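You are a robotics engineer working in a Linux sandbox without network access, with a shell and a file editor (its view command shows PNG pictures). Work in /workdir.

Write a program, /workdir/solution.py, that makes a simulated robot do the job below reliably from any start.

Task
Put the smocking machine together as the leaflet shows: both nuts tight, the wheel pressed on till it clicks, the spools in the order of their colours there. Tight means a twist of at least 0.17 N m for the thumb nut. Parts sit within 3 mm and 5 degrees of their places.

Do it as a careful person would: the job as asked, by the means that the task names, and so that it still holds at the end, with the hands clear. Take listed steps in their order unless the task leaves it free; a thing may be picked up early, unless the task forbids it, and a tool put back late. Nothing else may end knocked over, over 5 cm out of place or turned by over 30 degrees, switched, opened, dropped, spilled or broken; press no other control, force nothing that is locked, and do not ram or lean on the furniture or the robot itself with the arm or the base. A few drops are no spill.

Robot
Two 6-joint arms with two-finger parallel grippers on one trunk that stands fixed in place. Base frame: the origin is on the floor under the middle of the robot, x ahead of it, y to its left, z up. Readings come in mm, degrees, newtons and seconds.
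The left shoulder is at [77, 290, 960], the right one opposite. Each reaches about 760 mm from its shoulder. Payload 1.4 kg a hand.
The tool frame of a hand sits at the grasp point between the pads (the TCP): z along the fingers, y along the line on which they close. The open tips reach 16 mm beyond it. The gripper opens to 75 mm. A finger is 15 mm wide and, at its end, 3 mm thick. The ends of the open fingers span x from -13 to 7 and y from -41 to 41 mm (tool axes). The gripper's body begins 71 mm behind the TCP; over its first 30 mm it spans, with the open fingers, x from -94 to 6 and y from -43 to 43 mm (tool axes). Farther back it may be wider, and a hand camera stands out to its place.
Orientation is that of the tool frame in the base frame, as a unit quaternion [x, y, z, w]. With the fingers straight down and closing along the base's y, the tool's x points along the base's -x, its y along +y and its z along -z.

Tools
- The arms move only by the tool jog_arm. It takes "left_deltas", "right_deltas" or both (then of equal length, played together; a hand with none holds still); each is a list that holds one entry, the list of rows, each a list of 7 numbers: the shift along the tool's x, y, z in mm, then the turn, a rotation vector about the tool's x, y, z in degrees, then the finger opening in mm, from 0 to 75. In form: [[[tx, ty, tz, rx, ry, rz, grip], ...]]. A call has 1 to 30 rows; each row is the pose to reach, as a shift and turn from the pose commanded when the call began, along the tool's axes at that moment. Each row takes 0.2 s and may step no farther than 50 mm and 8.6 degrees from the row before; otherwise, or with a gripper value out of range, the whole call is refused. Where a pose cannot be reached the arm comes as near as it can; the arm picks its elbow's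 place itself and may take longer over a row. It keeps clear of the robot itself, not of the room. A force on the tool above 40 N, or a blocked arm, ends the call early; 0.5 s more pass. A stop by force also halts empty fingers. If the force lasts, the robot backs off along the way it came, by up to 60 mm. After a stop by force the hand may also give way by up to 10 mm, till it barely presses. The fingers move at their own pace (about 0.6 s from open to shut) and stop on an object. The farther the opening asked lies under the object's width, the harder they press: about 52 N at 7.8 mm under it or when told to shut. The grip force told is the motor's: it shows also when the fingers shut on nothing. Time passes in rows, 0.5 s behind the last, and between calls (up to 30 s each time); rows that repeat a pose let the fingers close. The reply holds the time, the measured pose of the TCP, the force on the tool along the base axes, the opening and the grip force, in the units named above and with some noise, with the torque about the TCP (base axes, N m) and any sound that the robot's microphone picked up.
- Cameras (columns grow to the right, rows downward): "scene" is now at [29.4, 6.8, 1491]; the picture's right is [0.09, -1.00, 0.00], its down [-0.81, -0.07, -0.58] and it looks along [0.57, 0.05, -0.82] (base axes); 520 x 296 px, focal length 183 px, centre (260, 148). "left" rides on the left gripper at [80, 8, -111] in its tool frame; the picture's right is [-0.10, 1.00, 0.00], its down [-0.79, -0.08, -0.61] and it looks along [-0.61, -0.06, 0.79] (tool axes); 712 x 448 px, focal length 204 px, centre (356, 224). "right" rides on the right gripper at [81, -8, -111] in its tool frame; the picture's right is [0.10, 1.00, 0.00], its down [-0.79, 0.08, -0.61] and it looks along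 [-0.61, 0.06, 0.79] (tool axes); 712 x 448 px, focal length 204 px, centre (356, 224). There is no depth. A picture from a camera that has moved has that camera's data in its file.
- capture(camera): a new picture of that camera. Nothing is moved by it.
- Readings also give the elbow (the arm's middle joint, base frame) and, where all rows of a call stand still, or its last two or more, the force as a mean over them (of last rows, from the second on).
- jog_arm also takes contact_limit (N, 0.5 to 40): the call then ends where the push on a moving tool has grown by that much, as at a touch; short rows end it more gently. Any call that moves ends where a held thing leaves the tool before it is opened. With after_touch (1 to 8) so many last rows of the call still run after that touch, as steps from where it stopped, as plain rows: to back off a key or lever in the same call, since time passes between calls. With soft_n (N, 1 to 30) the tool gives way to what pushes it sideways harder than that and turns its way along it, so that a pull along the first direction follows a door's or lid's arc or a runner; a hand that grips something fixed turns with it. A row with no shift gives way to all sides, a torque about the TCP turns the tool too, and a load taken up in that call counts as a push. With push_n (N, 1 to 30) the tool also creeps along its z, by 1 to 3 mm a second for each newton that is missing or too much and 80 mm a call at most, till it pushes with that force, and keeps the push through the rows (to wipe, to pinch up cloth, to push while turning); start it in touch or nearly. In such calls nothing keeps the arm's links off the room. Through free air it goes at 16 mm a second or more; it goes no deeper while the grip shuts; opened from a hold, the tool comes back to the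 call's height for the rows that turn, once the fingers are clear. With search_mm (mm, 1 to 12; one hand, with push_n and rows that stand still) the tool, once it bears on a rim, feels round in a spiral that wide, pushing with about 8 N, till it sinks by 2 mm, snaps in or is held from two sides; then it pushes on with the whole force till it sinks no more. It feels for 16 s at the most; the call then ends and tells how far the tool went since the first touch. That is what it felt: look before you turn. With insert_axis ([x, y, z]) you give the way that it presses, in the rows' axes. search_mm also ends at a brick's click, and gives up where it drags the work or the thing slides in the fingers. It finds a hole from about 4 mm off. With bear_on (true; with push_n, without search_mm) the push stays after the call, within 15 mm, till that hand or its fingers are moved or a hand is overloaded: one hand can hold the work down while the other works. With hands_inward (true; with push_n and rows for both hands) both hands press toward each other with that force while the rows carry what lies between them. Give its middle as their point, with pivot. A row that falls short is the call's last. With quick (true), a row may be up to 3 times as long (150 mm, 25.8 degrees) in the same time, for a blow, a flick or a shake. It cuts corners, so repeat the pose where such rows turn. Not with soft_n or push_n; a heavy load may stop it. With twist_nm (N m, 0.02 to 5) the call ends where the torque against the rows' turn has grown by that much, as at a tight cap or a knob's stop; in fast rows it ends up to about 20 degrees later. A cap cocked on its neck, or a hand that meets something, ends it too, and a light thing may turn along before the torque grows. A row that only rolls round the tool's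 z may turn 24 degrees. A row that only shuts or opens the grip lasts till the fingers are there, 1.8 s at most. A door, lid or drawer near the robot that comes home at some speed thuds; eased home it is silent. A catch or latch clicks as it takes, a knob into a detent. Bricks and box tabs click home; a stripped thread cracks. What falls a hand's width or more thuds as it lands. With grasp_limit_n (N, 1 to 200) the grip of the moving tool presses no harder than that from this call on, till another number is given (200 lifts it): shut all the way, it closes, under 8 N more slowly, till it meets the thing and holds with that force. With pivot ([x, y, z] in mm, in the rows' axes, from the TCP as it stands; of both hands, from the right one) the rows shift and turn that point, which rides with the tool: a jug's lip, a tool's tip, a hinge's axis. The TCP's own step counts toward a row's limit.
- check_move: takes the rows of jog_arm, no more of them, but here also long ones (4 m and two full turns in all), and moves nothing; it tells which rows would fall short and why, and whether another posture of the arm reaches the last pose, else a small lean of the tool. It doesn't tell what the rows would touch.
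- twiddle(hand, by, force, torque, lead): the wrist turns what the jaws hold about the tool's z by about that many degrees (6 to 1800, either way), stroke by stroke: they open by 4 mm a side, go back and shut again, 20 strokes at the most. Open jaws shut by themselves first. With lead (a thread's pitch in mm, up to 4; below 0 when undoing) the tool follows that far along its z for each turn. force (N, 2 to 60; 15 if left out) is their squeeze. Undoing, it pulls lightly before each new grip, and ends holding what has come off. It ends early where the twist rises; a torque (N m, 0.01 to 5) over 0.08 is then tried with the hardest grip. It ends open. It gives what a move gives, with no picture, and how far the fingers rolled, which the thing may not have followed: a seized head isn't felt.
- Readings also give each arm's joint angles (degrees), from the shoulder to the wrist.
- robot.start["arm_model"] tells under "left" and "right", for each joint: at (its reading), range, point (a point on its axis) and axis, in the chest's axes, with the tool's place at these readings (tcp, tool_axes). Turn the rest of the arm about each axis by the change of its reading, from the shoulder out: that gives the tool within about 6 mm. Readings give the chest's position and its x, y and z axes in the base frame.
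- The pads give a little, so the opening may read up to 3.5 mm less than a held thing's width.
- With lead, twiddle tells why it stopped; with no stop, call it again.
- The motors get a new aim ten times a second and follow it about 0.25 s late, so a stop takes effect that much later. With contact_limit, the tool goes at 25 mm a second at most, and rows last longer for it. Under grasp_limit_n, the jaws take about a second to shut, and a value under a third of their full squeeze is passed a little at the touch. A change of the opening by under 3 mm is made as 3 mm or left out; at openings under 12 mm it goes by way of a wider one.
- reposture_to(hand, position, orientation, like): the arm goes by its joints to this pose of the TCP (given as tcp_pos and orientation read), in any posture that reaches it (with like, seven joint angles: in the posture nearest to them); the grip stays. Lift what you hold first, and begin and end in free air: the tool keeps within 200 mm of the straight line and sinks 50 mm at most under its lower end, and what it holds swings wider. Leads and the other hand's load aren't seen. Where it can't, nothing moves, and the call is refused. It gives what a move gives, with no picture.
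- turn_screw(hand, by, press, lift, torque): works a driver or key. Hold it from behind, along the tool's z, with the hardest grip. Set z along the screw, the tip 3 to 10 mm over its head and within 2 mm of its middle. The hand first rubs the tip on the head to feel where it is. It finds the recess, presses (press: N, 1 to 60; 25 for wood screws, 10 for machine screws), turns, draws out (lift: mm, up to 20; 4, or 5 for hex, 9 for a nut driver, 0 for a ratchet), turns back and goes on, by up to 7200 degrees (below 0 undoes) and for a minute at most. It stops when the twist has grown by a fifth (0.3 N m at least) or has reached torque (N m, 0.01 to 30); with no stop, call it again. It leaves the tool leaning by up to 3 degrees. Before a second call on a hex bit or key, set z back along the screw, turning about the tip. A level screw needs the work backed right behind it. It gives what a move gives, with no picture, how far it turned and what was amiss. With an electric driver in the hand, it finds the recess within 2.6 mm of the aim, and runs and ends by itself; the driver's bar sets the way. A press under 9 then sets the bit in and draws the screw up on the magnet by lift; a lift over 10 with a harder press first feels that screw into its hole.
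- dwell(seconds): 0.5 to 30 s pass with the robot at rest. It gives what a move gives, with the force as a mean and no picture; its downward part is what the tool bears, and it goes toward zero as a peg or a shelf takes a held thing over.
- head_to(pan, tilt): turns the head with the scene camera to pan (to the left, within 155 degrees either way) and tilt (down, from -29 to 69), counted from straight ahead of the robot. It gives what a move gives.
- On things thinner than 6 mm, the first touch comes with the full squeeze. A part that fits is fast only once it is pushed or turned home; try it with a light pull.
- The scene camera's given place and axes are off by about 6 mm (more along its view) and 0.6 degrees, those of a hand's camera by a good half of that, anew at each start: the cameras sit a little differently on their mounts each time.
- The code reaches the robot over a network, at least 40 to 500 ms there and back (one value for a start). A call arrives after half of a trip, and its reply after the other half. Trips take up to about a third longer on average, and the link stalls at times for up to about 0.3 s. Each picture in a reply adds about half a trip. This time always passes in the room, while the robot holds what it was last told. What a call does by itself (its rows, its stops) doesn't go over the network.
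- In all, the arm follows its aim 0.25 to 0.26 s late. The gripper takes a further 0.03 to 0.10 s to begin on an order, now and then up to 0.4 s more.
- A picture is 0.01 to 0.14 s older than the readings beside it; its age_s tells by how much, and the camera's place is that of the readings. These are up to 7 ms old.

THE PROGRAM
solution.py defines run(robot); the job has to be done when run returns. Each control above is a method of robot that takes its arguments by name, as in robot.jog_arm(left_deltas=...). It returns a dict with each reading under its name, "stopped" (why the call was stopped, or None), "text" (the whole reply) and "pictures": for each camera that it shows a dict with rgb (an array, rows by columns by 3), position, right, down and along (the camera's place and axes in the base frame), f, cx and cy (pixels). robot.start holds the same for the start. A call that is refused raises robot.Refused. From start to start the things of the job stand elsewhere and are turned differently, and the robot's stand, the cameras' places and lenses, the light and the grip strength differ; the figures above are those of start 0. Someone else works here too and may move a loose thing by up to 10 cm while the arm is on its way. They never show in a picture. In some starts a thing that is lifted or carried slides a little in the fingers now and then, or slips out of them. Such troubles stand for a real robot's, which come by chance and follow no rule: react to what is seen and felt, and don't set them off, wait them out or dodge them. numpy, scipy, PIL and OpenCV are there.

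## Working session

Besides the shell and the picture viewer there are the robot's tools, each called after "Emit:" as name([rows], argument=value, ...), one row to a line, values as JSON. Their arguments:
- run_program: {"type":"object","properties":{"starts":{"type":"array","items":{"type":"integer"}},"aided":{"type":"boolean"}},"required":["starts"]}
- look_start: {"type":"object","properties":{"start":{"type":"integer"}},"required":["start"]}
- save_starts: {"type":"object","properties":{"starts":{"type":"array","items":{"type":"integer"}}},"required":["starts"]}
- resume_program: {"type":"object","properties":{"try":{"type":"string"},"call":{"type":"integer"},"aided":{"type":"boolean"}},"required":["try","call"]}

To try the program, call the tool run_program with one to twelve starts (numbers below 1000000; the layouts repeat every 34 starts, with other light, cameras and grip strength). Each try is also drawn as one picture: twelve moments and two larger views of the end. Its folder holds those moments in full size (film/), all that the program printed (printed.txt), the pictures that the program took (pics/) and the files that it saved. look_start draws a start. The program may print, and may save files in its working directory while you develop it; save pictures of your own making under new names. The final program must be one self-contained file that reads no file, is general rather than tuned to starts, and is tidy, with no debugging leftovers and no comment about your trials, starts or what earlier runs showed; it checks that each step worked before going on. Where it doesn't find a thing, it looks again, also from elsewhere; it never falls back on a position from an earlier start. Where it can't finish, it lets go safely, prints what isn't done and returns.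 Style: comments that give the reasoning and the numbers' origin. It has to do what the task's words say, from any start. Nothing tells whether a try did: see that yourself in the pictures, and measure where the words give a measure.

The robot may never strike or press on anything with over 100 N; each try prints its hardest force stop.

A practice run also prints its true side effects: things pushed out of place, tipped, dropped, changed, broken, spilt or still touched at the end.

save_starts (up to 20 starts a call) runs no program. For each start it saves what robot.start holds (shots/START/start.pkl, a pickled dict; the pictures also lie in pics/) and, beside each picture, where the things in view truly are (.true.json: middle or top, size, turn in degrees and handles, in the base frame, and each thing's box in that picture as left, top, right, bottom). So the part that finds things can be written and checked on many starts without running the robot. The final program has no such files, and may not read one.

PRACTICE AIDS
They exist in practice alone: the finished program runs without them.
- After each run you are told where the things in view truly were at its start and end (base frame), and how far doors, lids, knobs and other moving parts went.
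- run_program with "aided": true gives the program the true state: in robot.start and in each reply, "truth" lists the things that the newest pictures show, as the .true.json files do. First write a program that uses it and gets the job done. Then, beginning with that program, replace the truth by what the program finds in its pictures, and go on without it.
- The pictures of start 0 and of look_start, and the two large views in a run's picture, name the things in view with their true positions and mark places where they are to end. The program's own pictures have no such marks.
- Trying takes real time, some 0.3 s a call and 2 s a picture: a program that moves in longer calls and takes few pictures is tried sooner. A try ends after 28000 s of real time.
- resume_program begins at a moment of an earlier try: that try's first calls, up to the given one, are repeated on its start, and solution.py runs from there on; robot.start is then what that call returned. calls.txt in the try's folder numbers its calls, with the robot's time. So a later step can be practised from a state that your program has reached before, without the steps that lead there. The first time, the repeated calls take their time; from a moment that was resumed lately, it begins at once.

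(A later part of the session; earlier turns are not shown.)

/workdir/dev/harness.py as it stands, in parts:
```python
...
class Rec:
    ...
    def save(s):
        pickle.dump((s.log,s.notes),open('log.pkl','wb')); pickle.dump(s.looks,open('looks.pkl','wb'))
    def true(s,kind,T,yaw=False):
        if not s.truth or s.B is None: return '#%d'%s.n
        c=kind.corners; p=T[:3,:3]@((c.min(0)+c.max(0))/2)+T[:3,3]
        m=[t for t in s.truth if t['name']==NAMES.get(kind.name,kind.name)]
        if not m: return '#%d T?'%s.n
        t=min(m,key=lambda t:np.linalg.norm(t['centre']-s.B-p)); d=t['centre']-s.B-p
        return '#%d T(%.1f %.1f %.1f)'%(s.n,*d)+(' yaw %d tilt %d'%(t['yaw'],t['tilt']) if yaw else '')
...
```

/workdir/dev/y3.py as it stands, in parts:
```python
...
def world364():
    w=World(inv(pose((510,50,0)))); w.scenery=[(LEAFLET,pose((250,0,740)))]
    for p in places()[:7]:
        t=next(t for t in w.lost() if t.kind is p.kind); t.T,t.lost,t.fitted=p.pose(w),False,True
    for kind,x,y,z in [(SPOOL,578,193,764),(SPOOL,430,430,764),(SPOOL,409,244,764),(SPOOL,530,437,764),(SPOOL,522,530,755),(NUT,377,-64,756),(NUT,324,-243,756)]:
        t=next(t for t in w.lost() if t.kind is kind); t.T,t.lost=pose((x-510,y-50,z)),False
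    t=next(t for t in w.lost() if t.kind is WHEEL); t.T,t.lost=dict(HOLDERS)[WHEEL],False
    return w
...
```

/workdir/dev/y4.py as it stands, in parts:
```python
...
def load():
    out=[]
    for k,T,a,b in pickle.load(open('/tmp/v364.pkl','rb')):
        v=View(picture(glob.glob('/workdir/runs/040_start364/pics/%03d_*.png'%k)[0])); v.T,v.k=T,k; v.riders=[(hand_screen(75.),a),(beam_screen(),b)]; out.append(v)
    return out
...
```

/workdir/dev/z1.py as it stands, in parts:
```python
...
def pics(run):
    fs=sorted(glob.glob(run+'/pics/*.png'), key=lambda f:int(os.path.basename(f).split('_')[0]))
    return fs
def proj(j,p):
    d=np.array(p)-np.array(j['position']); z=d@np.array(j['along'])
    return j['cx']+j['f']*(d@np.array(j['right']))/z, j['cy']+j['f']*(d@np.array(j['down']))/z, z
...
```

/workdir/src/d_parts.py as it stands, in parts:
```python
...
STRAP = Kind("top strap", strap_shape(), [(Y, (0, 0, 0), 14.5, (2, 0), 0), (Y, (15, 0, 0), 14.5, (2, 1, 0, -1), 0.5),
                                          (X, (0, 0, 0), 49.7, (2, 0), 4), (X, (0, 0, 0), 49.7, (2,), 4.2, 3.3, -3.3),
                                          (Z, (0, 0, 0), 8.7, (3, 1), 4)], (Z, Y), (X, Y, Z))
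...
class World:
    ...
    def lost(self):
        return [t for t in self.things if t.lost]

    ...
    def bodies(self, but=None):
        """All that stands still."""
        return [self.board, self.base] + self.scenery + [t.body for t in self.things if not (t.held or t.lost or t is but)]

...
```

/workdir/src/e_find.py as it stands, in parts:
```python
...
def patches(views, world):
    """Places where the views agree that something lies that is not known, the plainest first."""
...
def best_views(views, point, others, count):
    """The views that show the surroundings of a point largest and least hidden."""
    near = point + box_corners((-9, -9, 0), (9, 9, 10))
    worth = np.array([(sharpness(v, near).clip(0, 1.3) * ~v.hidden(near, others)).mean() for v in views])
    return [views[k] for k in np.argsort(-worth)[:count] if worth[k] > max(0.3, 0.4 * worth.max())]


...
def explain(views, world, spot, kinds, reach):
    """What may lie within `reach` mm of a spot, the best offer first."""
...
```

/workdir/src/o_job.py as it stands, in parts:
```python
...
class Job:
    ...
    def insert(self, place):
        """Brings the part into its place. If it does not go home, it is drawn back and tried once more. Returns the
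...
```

```bash
cd /workdir; cat dev/y3.py; echo ------; cat dev/y6.py; echo -----; cat src/o_job.py
```

```text
"""locate the hand pictures of a final-build run offline"""
from f1 import *
from z1 import pics as files_of
from types import SimpleNamespace as NS
np.set_printoptions(precision=1,suppress=True,linewidth=200)
def picture(f):
    p=json.load(open(f[:-4]+'.json')); p={k:np.array(v) if isinstance(v,list) else v for k,v in p.items()}; p['rgb']=np.array(Image.open(f).convert('RGB')); return p
class Fake:
    def __init__(s): s.start=pickle.load(open('/workdir/shots/31/start.pkl','rb'))
    def capture(s,camera): return dict(pictures={camera:picture(s.f)})
    def looked(s,*a): pass
def locate(run,w,lo,hi,name='left'):
    rb=Fake(); arm=Arm(rb,name); arm.site,arm.world=w.site,w; out=[]
    for f in files_of('/workdir/runs/'+run):
        k=int(os.path.basename(f).split('_')[0])
        if name in os.path.basename(f) and lo<=k<=hi:
            rb.f=f; arm.q=backward(arm.side,View(picture(f)).told@inv(arm.mount)); arm.width=75.
            arm.covariance=arm.covariance+np.diag((0.15*DOUBT)**2)
            v=arm.look(); v.k=k
            if v.located: out.append(v)
            else: print('not located',k)
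    return out
def world364():
    w=World(inv(pose((510,50,0)))); w.scenery=[(LEAFLET,pose((250,0,740)))]
    for p in places()[:7]:
        t=next(t for t in w.lost() if t.kind is p.kind); t.T,t.lost,t.fitted=p.pose(w),False,True
    for kind,x,y,z in [(SPOOL,578,193,764),(SPOOL,430,430,764),(SPOOL,409,244,764),(SPOOL,530,437,764),(SPOOL,522,530,755),(NUT,377,-64,756),(NUT,324,-243,756)]:
        t=next(t for t in w.lost() if t.kind is kind); t.T,t.lost=pose((x-510,y-50,z)),False
    t=next(t for t in w.lost() if t.kind is WHEEL); t.T,t.lost=dict(HOLDERS)[WHEEL],False
    return w
if __name__=='__main__':
    w=world364(); views=locate('040_start364',w,412,560)
    pickle.dump([(v.k,v.T,v.riders[0][1],v.riders[1][1]) for v in views],open('/tmp/v364.pkl','wb'))
    spot=np.array([99,302,753.])
    cell=lambda m:m[int((99+228)/2)-8:int((99+228)/2)+8,int((302+590)/2)-14:int((302+590)/2)+14].max()
    print('all',patches(views,w),cell(patches.map))
    for v in views:
        s=sharpness(v,spot)
        if s>0.4:
            P=patches([v],w); print(v.k,'cam',v.T[:3,3],'sharp %.2f'%s,'map %.2f'%cell(patches.map),len(P))
    for o in explain(views,w,spot,[STRAP])[:3]: print(o.T[:3,3],o.T[:3,0],o.leaning,'%d %.2f %.2f'%(o.score,o.share,o.odd))
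------
from y4 import *
import e_find
V=load()
for lo,hi in ((440,494),(510,561),(412,424)):
    w=world364(); views=[v for v in V if lo<=v.k<=hi]
    for spot in list(patches(views,w))+[np.array([99,302,753.])]:
        if norm(spot-[99,302,753])<40:
            near=best_views(views,spot,w.bodies(),4)
            print(lo,spot,[v.k for v in near])
            for o in explain(views,w,spot,[STRAP],26)[:2]: print('   ',o.T[:3,3],o.T[:3,0],o.leaning,'%d %.2f %.2f'%(o.score,o.share,o.odd))
            cu=[close_up(v,spot,62) for v in near]
            T=pose((99.1,302.2,753.45),rot(Z,89)); o=Offer(cu,STRAP,T,False,w.bodies()); print('    truth',o.T[:3,3],'%d %.2f %.2f'%(o.score,o.share,o.odd),o.rests(w,w.relief()))
            g=sorted([(*best_shift(cu[:3],STRAP,T,26),l) for T,l in postures(STRAP,spot,w)],key=lambda g:-g[0])
            for s,T,l in [x for x in g if not x[2]][:5]: print('      guess %.0f'%s,T[:3,3],T[:3,0],T[2,:3],'of best %.0f'%g[0][0])
-----
from n_search import *
# ----------------------------------------------------------------------------
# The job
# ----------------------------------------------------------------------------

ATTEMPTS = 12  # for each place


class Job:
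    def __init__(self, robot):
        self.robot, self.arms, self.places = robot, [Arm(robot, "left"), Arm(robot, "right")], places()
        self.world = self.drawn = None
        self.stuck = 0  # how many times running the hands could not be freed

    def prepare(self):
        """Finds the board, the leaflet and all parts. Those that lie oddly get a closer look."""
        for arm in self.arms:
            arm.park()
        world = self.world = find_world(self.robot)
        views = []
        for arm in self.arms:
            arm.site, arm.world = world.site, world
        for arm, spots in zip(self.arms, SURVEY):
            calibrate(use(arm, self.arms))
            views += visit(arm, self.arms, [np.r_[spot, MAT] for spot in spots])
        place_lost(views, world)
        self.drawn = read_leaflet(self.arms, views)
        for thing in world.loose():
            thing.lost = thing.leaning or not thing.kind.upright(thing.T)
        if world.lost():
            search(self.arms, views)

    def spool_order(self):
        """The spools as they belong on the pins, from the left."""
        spools = [thing for thing in self.world.things if thing.kind is SPOOL]
        for spool in spools:
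            spool.lost |= spool.colour is None
        if any(spool.colour is None for spool in spools):
            raise Trouble("a spool is missing")
        return [spools[k] for k in match_colours(self.drawn, [spool.colour for spool in spools])]

    def part_for(self, place):
        things = [thing for thing in self.world.loose() if thing.kind is place.kind]
        if place.kind is SPOOL:
            right = self.spool_order()[PIN_Y.index(place.T[1, 3])]
            things = [thing for thing in things if thing is right] or ([] if right.lost else things)
        if not things:
            raise Trouble("the part for the %s is missing" % place.name)
        return min(things, key=lambda thing: norm(thing.T[:3, 3] - place.T[:3, 3]))

    def pick_up(self, thing, move):
        trace("=====", thing.kind.name, thing.T[:3, 3], move.arm.name, "%.1f" % move.cost, "to", move.left[:3, 3], "call", self.robot.n)  # DEV
        take(use(move.arm, self.arms), thing, move)
        lift(move.arm)
        check_hold(move.arm)

    def to_come(self, before=None):
        """The parts as they will stand in the machine: all of them, or those that go in before that kind."""
        places = itertools.takewhile(lambda place: place.kind is not before, self.places)
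        return [(place.kind.shape, place.pose(self.world)) for place in places]

    def make_room(self):
        """Moves parts off the base, and away from where the growing machine would keep the hands from them."""
        world = self.world
        for thing in world.loose():
            if world.level(thing.T[None, :3, 3])[0] == BASE and not thing.leaning:
                self.clear_away([thing])
            elif not self.places[0].thing and thing.kind.weight < 0.3 and norm(thing.T[:2, 3]) < 230:
                reliefs = [Relief([world.base] + bodies, world.ground) for bodies in ([], self.to_come(thing.kind))]
                now, later = (Station(thing.kind, thing.T).rate(self.arms, relief).check(relief).costs.min() for relief in reliefs)
                if later > now + 5:
                    self.clear_away([thing])

    def clear_away(self, things):
        """Carries the first of these parts that a hand can get at to a free spot."""
        for thing in things:
            start = pick_station(thing, self.arms, self.world.relief(but=thing))
            if np.isfinite(start.costs).any():
                move = move_aside(start, self.arms, Relief(self.to_come(), self.world.relief()))
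                self.pick_up(thing, move)
                put_down(move.arm, move.left)
                return

    def nearest(self, points, but=None):
        """The loose parts within a hand's width of these points, the nearest first."""
        distance = {t: min(norm((t.T[:3, 3] - p)[:2]) for p in points) for t in self.world.loose() if t is not but}
        return sorted((t for t in distance if distance[t] < 90), key=distance.get)

    def bring(self, place):
        """Picks up the right part with a grasp that suits the place, by way of stops on the mat if need be."""
        self.make_room()
        world, thing = self.world, self.part_for(place)
        for _ in range(4):
            goal = place.station(world)
            try:
                move = next_move(thing, goal, self.arms, world.relief(but=thing))
            except Trouble:
                self.clear_away(self.nearest([thing.T[:3, 3], goal.T[:3, 3]], but=thing))
                raise
            seating = Seating(move.arm, place, inv(world.base[1]) @ move.left)
            self.pick_up(thing, move)
            if move.end is goal:
                return seating
            put_down(move.arm, move.left)
        raise Trouble("the %s gets no nearer to its place" % thing.kind.name)

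    def insert(self, place):
        """Brings the part into its place. If it does not go home, it is drawn back and tried once more. Returns the
        arm, which still holds it."""
        seating = self.bring(place)
        arm, thing = seating.arm, seating.arm.thing
        for last in (False, True):
            try:
                seating.enter()
                thing.T, thing.fitted, place.thing = seating.target(place.short), True, thing
                if place.kind is WHEEL:
                    press_wheel(arm, self.arms[0])
                return arm
            except Trouble as trouble:
                trace("AGAIN", place.name, trouble, self.robot.n)  # DEV
                if arm.width < 3 or seating.spoilt or place.kind is WHEEL and clicked(*self.arms):
                    raise
                thing.fitted, place.thing = False, None
                seating.withdraw()
                if last:
                    raise
                print("%s: %s" % (place.name, trouble))

    def retake(self, thing, arms):
        """Grips a fitted part where it stands. Returns the arm."""
        relief = self.world.relief(but=thing)
        station = Station(thing.kind, thing.T, Z * 10, shunned=thing.missed).rate(arms, relief).check(relief)
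        move = Move(arms, station, station)
        if not np.isfinite(move.cost):
            raise Trouble("no hand can get at the %s in the machine" % thing.kind.name)
        trace("===== retake", thing.kind.name, thing.T[:3, 3], move.arm.name, "%.1f" % move.cost, "call", self.robot.n)  # DEV
        take(use(move.arm, self.arms), thing, move)
        return move.arm

    def fit_wheel(self, place):
        left, right = self.arms
        if place.thing is None:
            left.heard = right.heard = ""
            self.insert(place)
        elif not clicked(left, right):  # it has been left on its spigot
            press_wheel(self.retake(place.thing, [right]), left)
        place.thing.T = self.world.base[1] @ place.T
        if right.thing:
            centre_roller(right, place)
            release(right)

    def fit_part(self, place):
        arm = self.insert(place)
        if place.kind in ROLLERS:
            centre_roller(arm, place)
        release(arm)
        views = [arm.look()]
        if sits(views, self.world, place.thing) is False:
            views += look_round(self.arms, place.T[:3, 3])
            if sits(views, self.world, place.thing) is False:
                find_hanging(views, self.world, place, place.thing)
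        if place.thing is None:
            raise Trouble("the %s does not sit right" % place.name)

    def fill(self, place):
        if place.kind is WHEEL:
            self.fit_wheel(place)
        elif place.thing is None:
            self.fit_part(place)
        if place.kind is NUT:
            strokes = plan_strokes(self.arms, place)
            use(strokes.arm, self.arms)
            tighten(strokes, place)
        place.done = True
        if place.kind in (DRIVE_ROLLER, BLOCK, NUT, WHEEL):
            self.true_up()

    def astray(self, views):
        """The work drags rollers along their axes and tips cheeks in their slots. Yields the place of each part by
        which such a thing can be put right, and that part's pose. Under the top roller, the drive roller is got at
        by its wheel."""
        under = [DRIVE_ROLLER] if any(place.kind is TOP_ROLLER and place.thing for place in self.places) else []
        for place in self.places:
            if place.done and place.kind in SLIDING and place.kind not in under:
                fit = fit_fitted(views, self.world, place.thing)
                if fit.share > 0.45 and abs(fit.T[1, 3] - place.thing.T[1, 3]) > 1.6:
                    yield place, shifted(place.thing.T, Y * (fit.T[1, 3] - place.thing.T[1, 3]))
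        for place in self.places:
            if place.screwed_on():
                T = tipped(views, self.world, place.thing.T)
                if norm(T[:3, 3] - place.thing.T[:3, 3]) > 2.3:
                    yield place, T

    def true_up(self):
        """Looks at the machine and puts right what has gone astray, three times at the most for each part.
        Returns the last views."""
        while True:
            views = survey(self.arms, MACHINE)
            place, T = next(((place, T) for place, T in self.astray(views) if place.trims < 3), (None, None))
            if place is None:
                return views
            place.trims, thing = place.trims + 1, place.thing
            trace("TRIM", place.name, gap(T, thing.T), self.robot.n)  # DEV
            home, thing.T = inv(self.world.base[1]) @ thing.T, T
            try:
                arm = self.retake(thing, self.arms)
                if place.kind is NUT:
                    upright = swing(thing.T[:3, 2], Z) @ thing.T[:3, :3]
                    push(arm, pose(apply(self.world.base[1], home[:3, 3]), upright), 0 * Z, 8.0)
                    arm.send(arm.ease())
                else:
                    centre_roller(arm, place)
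            except Trouble as trouble:
                print("%s: %s" % (place.name, trouble))
            thing.T = self.world.base[1] @ home
            self.free_hands()

    def free_hands(self):
        """Each hand lets go where that is safe: a part in its place stays there, any other goes onto the mat."""
        self.stuck += 1
        for arm in self.arms:
            thing = arm.thing
            if thing:
                arm.send(arm.ease())
            if thing and arm.width < 3:
                thing.held, thing.lost, arm.thing, arm.load = False, not thing.fitted, None, 0.0
                if thing.lost:
                    thing.T = arm.tool() @ arm.grasp
            elif thing and thing.fitted:
                release(arm)
            elif thing and self.stuck > 2:
                lower(arm)
            elif thing:
                lift(arm)
                start = Station(thing.kind, arm.tool() @ arm.grasp)
                start.costs = np.full((1, *start.tools.shape[:2]), np.inf)
                start.costs[0, 0, arm.hold] = 0
                put_down(arm, move_aside(start, [arm], self.world.relief()).left)
            elif arm.opening == 0 and arm.width > 3:
                arm.send(arm.ease())
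                arm.set_fingers(min(arm.width + 11, FULL_OPENING))
        self.stuck = 0

    def inspect(self):
        """Looks at the machine, and opens those places anew whose parts can be put right without undoing others.
        Returns the views, and the places whose parts are seen amiss."""
        views = self.true_up()
        filled, amiss = [place for place in self.places if place.thing], []
        for place in filled:
            covered = place.kind is not filled[-1].kind
            if sits(views, self.world, place.thing, covered) is not False:
                continue
            close = look_round(self.arms, place.thing.T[:3, 3])
            views += close
            if sits(close, self.world, place.thing, covered) is False:
                amiss.append(place)
                if not (covered or place.screwed_on() or place.kind is WHEEL and clicked(*self.arms)):
                    find_hanging(close, self.world, place, place.thing)
        return views, amiss

    def recover(self, place):
        """Takes stock after something went wrong. If a part stays missing, it may have been taken for another, so no
        loose part's place is trusted."""
        world = self.world
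        self.free_hands()
        if place.failures % 3 == 0 and any(thing.kind is place.kind for thing in world.lost()):
            for thing in world.loose():
                thing.lost, thing.T = True, None
        views = self.inspect()[0]
        check_loose(views, world)
        if world.lost():
            search(self.arms, views)
        thing = next((t for t in world.lost() if t.kind is place.kind), None)
        if thing and not place.thing:  # it may have slipped from the fingers into its place
            find_hanging(look_round(self.arms, place.T[:3, 3]), world, place, thing)

    def assemble(self):
        troubled = False
        while not all(place.done for place in self.places):
            place = next(place for place in self.places if not place.done)
            try:
                if self.drawn is None:
                    self.prepare()
                elif troubled:
                    self.recover(place)
                else:
                    self.fill(place)
                    print("fitted:", place.name)
                    trace("DONE", place.name, self.robot.n, self.robot.last["clock"])  # DEV
                troubled = False
            except Trouble as trouble:
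                print("%s: %s" % (place.name, trouble))
                trace("TROUBLE", place.name, trouble, self.robot.n, self.robot.last["clock"])  # DEV
                place.failures, troubled = place.failures + 1, True
                if place.failures >= 5 and place.kind in (NUT, WHEEL, SPOOL): place.done = None; self.places = [p for p in self.places if p is not place]; print("SKIP"); continue  # DEV
                if place.failures >= 6: raise  # DEV
                if place.failures >= ATTEMPTS:
                    raise

    def check(self):
        """The last look at the whole machine. Returns what is amiss; places that can be put right are open again."""
        views, amiss = self.inspect()
        amiss += [place for place, _ in self.astray(views) if place.trims >= 3]
        pins = [place for place in self.places if place.kind is SPOOL]
        colours = [place.thing and thread_colour(views, self.world, place.thing) for place in pins]
        if all(colour is not None for colour in colours):
            for place, colour in zip(pins, colours):
                place.thing.colour = colour
            for place, spool in zip(pins, self.spool_order()):
                if place.thing is not spool:
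                    place.thing.fitted = False
                    place.thing, place.done = None, False
        return amiss

    def leave(self):
        """Lets go of whatever is held and takes both hands clear."""
        for step in [self.free_hands] * 4 + [arm.park for arm in self.arms] * 2:
            try:
                step()
            except Trouble as trouble:
                print("while leaving:", trouble)


def run(robot):
    robot = Rec(robot)  # DEV
    job, amiss = Job(robot), []
    robot.job = job  # DEV
    try:
        for _ in range(3):
            job.assemble()
            amiss = job.check()
            if all(place.done for place in job.places):
                break
    except (Trouble, robot.Refused) as trouble:
        print("giving up:", trouble)
    except Exception: print("CRASH", traceback.format_exc()[-900:])  # DEV
    job.leave()
    undone = [place.name for place in job.places if place in amiss or not place.done]
    print("not done: " + ", ".join(undone) if undone else "the machine is put together")
    robot.judge(job)  # DEV
```

```bash
cd /workdir; export OMP_NUM_THREADS=1; cat dev/z1.py | head -30; ls runs/040_start366/film; python - <<'E'
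from PIL import Image
for s in (365,366): print(Image.open(f'runs/040_start{s}/film.png').size)
E
```

```text
import sys, glob, json, re, os
import numpy as np
from PIL import Image, ImageDraw
# last hand-camera pictures of each run, cropped about a point
def pics(run):
    fs=sorted(glob.glob(run+'/pics/*.png'), key=lambda f:int(os.path.basename(f).split('_')[0]))
    return fs
def proj(j,p):
    d=np.array(p)-np.array(j['position']); z=d@np.array(j['along'])
    return j['cx']+j['f']*(d@np.array(j['right']))/z, j['cy']+j['f']*(d@np.array(j['down']))/z, z
if __name__=='__main__':
    f=pics(sys.argv[1])[-1]; print(open(f[:-4]+'.json').read()[:600])
    print([os.path.basename(x) for x in pics(sys.argv[1])[-12:]])
00_0s.png
01_37s.png
02_127s.png
03_216s.png
04_301s.png
05_492s.png
06_677s.png
07_1040s.png
08_1221s.png
09_1435s.png
10_1773s.png
11_2010s.png
(1280, 1000)
(1280, 1000)
```

```bash
cd /workdir; export OMP_NUM_THREADS=1; ls shots | tr '\n' ' '; echo; f=$(ls shots/31/pics/*scene.true.json); python -c "
import json;d=json.load(open('$f'));print(str(d)[:900])"
```

```text
0 1 10 11 12 13 14 15 16 17 18 19 2 20 21 22 23 24 25 26 27 28 29 3 30 31 32 33 4 5 6 7 8 9 
{'time_s': 0.0, 'things': [{'name': 'slotted cheek', 'centre': [460.0, 235.0, 793.0], 'size': [12.0, 50.0, 85.0], 'yaw': -90.0, 'tilt': 0, 'foot_top_z': [751.0, 836.0], 'box': [204, 115, 212, 138]}, {'name': 'bearing block', 'centre': [254.0, 343.0, 756.0], 'size': [19.0, 22.0, 14.0], 'yaw': 24.0, 'tilt': 0, 'foot_top_z': [749.0, 763.0], 'box': [161, 179, 170, 187]}, {'name': 'top strap', 'centre': [249.0, -75.0, 753.0], 'size': [15.0, 50.0, 9.0], 'yaw': -88.0, 'tilt': 0, 'foot_top_z': [749.0, 758.0], 'box': [291, 188, 296, 204]}, {'name': 'slotted cheek', 'centre': [460.0, 165.0, 793.0], 'size': [12.0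, 50.0, 85.0], 'yaw': -90.0, 'tilt': 0, 'foot_top_z': [751.0, 836.0], 'box': [224, 117, 231, 139]}, {'name': 'bearing block', 'centre': [391.0, 435.0, 747.0], 'size': [19.0, 22.0, 14.0], 'yaw': -63.0, 'tilt': 0, 'foot_top_z': [740.0, 754.0], 'box': [148, 141, 156, 149]}, {'name': 'top strap
```

```bash
cd /workdir; export OMP_NUM_THREADS=1; cat > dev/z6.py <<'E'
"""contact sheet of the last pictures of a batch: z6.py NNN"""
import sys, glob, json, os
import numpy as np
from PIL import Image, ImageDraw
sys.path.insert(0,'dev')
from z1 import pics, proj
def origin(s):
    for f in glob.glob(f'shots/{s%34}/pics/*.true.json'):
        for t in json.load(open(f))['things']:
            if t['name'].startswith('top roller') or t['name']=='upper roller': return t['centre'][0]-70,t['centre'][1]+250
    raise SystemExit([t['name'] for t in json.load(open(f))['things']])
tiles=[]
for d in sorted(glob.glob(f'runs/{sys.argv[1]}_start*')):
    s=int(d.split('start')[1]); bx,by=origin(s)
    best=None
    for f in pics(d)[-4:]:
        j=json.load(open(f[:-4]+'.json')); u,v,z=proj(j,(bx-10,by-10,795)); best=f,j,u,v,z
    f,j,u,v,z=best; r=135*j['f']/z
    im=Image.open(f).convert('RGB').crop((int(u-r),int(v-.7*r),int(u+r),int(v+.7*r))).resize((400,280),Image.LANCZOS).rotate(180)
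    ImageDraw.Draw(im).text((4,4),f'{s} {os.path.basename(f)}',fill=(255,255,0)); tiles.append(im)
W=Image.new('RGB',(1600,840))
for i,t in enumerate(tiles): W.paste(t,(i%4*400,i//4*280))
W.save('/tmp/ends.png')
E
python dev/z6.py 040
```

```text
(no output)
```

View /tmp/ends.png

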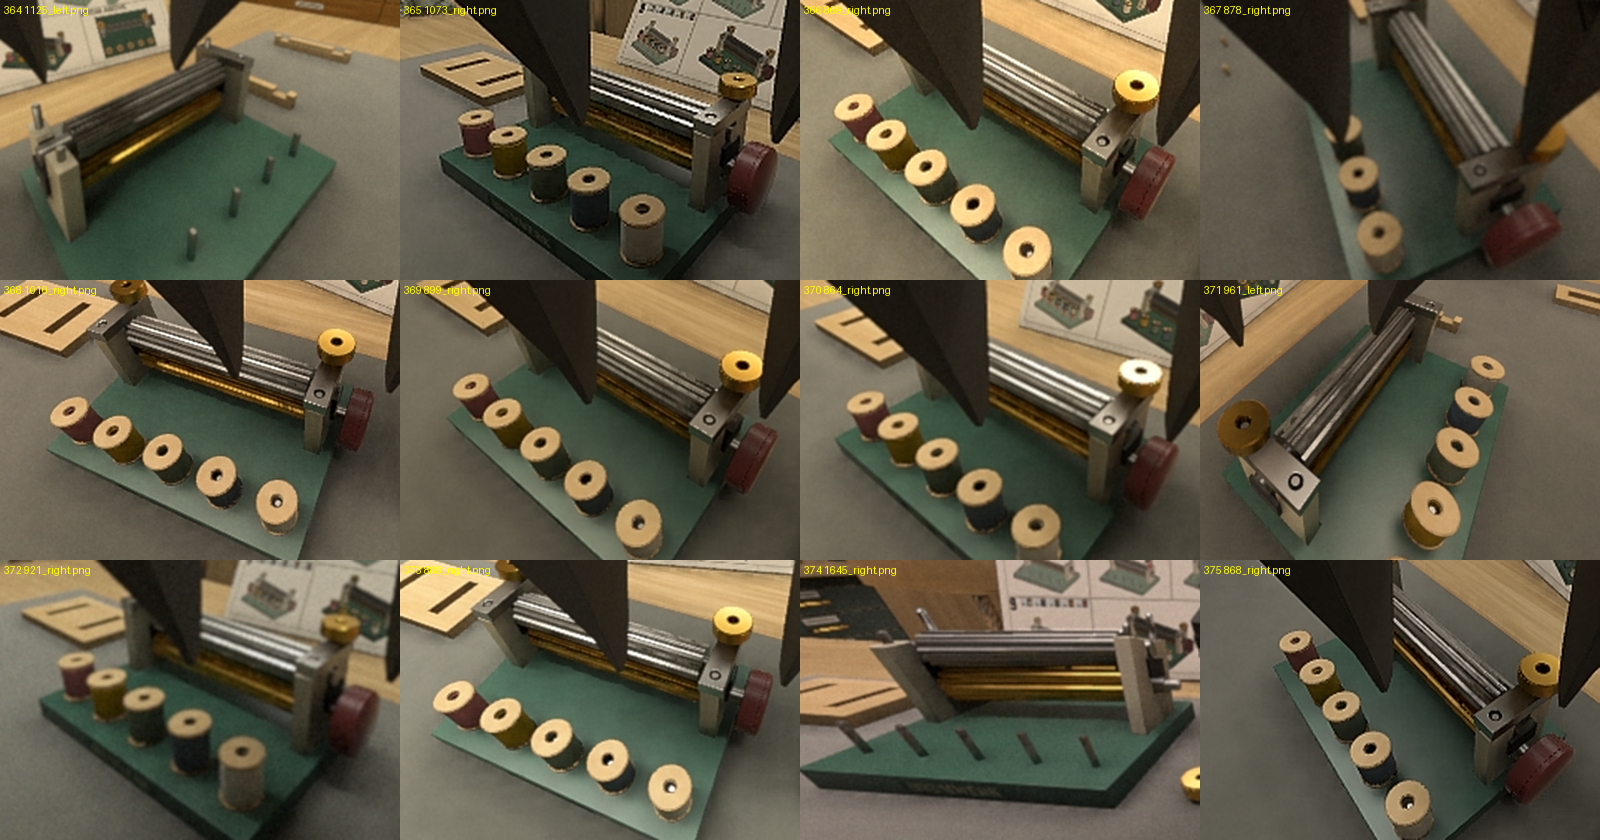

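```bash
cd /workdir; export OMP_NUM_THREADS=1; cat dev/y4.py; cat dev/z5.py; python dev/z5.py 040_start364 "(609,352,753)" 412 700 50 260
```

```text
from y3 import *
def load():
    out=[]
    for k,T,a,b in pickle.load(open('/tmp/v364.pkl','rb')):
        v=View(picture(glob.glob('/workdir/runs/040_start364/pics/%03d_*.png'%k)[0])); v.T,v.k=T,k; v.riders=[(hand_screen(75.),a),(beam_screen(),b)]; out.append(v)
    return out
if __name__=='__main__':
  V=load()
  for lo,hi in ((440,494),(510,561),(412,424)):
    w=world364(); views=[v for v in V if lo<=v.k<=hi]
    for spot in patches(views,w):
        if norm(spot-[99,302,753])<40:
            print(lo,spot,[v.k for v in best_views(views,spot,w.bodies(),4)])
            for o in explain(views,w,spot,[STRAP])[:3]: print('   ',o.T[:3,3],o.T[:3,0],o.leaning,'%d %.2f %.2f'%(o.score,o.share,o.odd))
    place_lost(views,w); print([(t.kind.name,t.T[:3,3]) for t in w.loose() if t.kind is STRAP])
import sys, glob, json, os
import numpy as np
from PIL import Image, ImageDraw
sys.path.insert(0,'dev')
from z1 import pics, proj
run=sys.argv[1]; p=np.array(eval(sys.argv[2]),float); lo,hi=int(sys.argv[3]),int(sys.argv[4]); R=float(sys.argv[5]) if len(sys.argv)>5 else 70
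c=[]
for f in pics(run):
    k=int(os.path.basename(f).split('_')[0])
    if 'scene' in f or not lo<=k<=hi: continue
    j=json.load(open(f[:-4]+'.json')); u,v,z=proj(j,p)
    if z>40 and 10<u<700 and 10<v<440 and np.linalg.norm(np.array(j['position'])-p)<float(sys.argv[6] if len(sys.argv)>6 else 330): c.append((f,u,v,z,j['f']))
print(len(c))
if len(c)>24: c=[c[int(i)] for i in np.linspace(0,len(c)-1,24)]
W=Image.new('RGB',(1560,260*((len(c)+5)//6)))
for i,(f,u,v,z,fo) in enumerate(c):
    r=R*fo/z
    im=Image.open(f).convert('RGB').crop((int(u-r),int(v-r),int(u+r),int(v+r))).resize((260,260),Image.LANCZOS).rotate(180)
    ImageDraw.Draw(im).text((4,4),f'{os.path.basename(f)} z{z:.0f}',fill=(255,255,0)); W.paste(im,(i%6*260,i//6*260))
W.save('/tmp/spot.png')
0Traceback (most recent call last):
    fh = fp.fileno()
         ^^^^^^^^^
AttributeError: '_idat' object has no attribute 'fileno'

During handling of the above exception, another exception occurred:

Traceback (most recent call last):
  File "/workdir/dev/z5.py", line 20, in <module>
    W.save('/tmp/spot.png')
    ~~~~~~^^^^^^^^^^^^^^^^^
ValueError: cannot write empty image
```

View /tmp/spot.png

```bash
cd /workdir; export OMP_NUM_THREADS=1; python dev/z5.py runs/040_start364 "(609,352,753)" 412 600 60 300
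```

```text
17
```

View /tmp/spot.png

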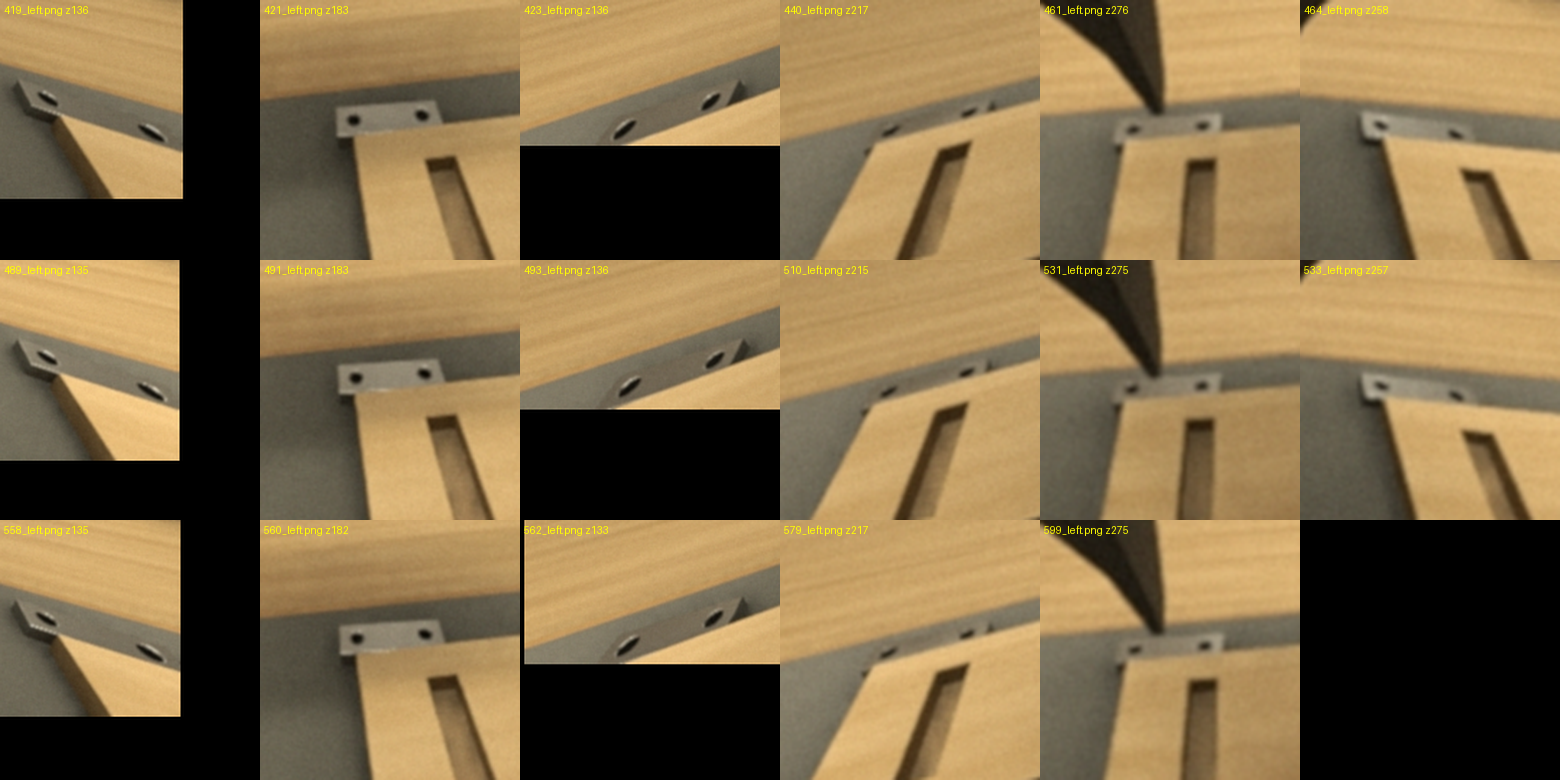

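```bash
cd /workdir/dev; export OMP_NUM_THREADS=1; cat > y7.py <<'E'
from y4 import *
import time
V=load()
for lo,hi in ((412,440),(440,494),(510,561)):
    w=world364(); views=[v for v in V if lo<=v.k<=hi]
    t=time.time(); P=patches(views,w); print(lo,len(views),len(P),[t.kind.name for t in w.lost()])
    for spot in P:
        offers=[(o,v.k) for v in best_views(views,spot,w.bodies(),6) for o in explain([v],w,spot,[STRAP],26)[:1]]
        for o,k in sorted(offers,key=lambda o:-o[0].score)[:3]:
            if o.score>38: print('  ',spot,k,o.T[:3,3],o.T[:3,0],o.leaning,'%d %.2f %.2f'%(o.score,o.share,o.odd))
    print('time %.0f'%(time.time()-t))
E
timeout 550 python y7.py
```

```text
412 7 7 ['top strap']
   [214. -98. 744.] 423 [ 215.8 -108.   747.2] [ 0.2  1.  -0. ] False 47 0.38 0.92
   [214. -98. 744.] 421 [ 210.7 -119.4  744.3] [ 0.2  1.  -0. ] False 41 0.39 0.98
   [ 226. -134.  744.] 423 [ 215.7 -107.8  747.2] [ 0.2  1.  -0. ] False 46 0.35 0.92
   [ 226. -134.  744.] 421 [ 210.6 -119.4  744.4] [ 0.2  1.  -0. ] False 44 0.38 0.98
   [ 92.  324.  753.1] 421 [ 99.  302.2 753.4] [0. 1. 0.] False 92 0.84 0.25
   [ 92.  324.  753.1] 415 [ 91.5 307.5 765.1] [ 0.8  0.4 -0.5] True 69 0.72 -0.12
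   [ 92.  324.  753.1] 417 [110.1 318.6 756.6] [-0.1  1.   0. ] True 43 0.56 0.09
   [102.  284.  753.1] 421 [ 99.1 302.1 753.4] [0. 1. 0.] False 100 0.85 0.27
   [102.  284.  753.1] 415 [105.  292.6 756.5] [-0.1  1.   0. ] True 75 0.76 -0.14
time 23
440 18 9 ['top strap']
   [216. -94. 744.] 493 [ 215.9 -107.5  747.2] [ 0.1  1.  -0. ] False 45 0.37 0.96
   [216. -94. 744.] 459 [ 216.5 -106.1  747.2] [ 0.2  1.  -0. ] False 38 0.33 0.89
   [ 228. -130.  744.] 493 [ 215.8 -107.2  747.2] [ 0.1  1.  -0. ] False 46 0.34 0.96
   [100.  322.  753.1] 491 [ 99.1 302.1 753.4] [0. 1. 0.] False 91 0.83 0.30
   [100.  322.  753.1] 464 [104.8 300.2 758.5] [ 0.2  1.  -0.1] True 43 0.54 0.02
time 32
510 17 10 ['top strap']
   [214. -98. 744.] 529 [ 216.7 -106.6  747.2] [ 0.1  1.  -0. ] False 40 0.36 0.83
   [ 226. -126.  744.] 529 [ 216.6 -106.5  747.2] [ 0.2  1.  -0. ] False 40 0.33 0.84
   [102.  320.  753.1] 560 [ 99.1 302.2 753.4] [0. 1. 0.] False 97 0.84 0.30
   [102.  320.  753.1] 533 [105.4 300.1 756.3] [ 0.  1. -0.] False 39 0.52 0.03
   [102.  320.  753.1] 510 [108.5 298.2 756.2] [ 0.1  1.  -0.1] True 38 0.60 -0.51
time 30
```

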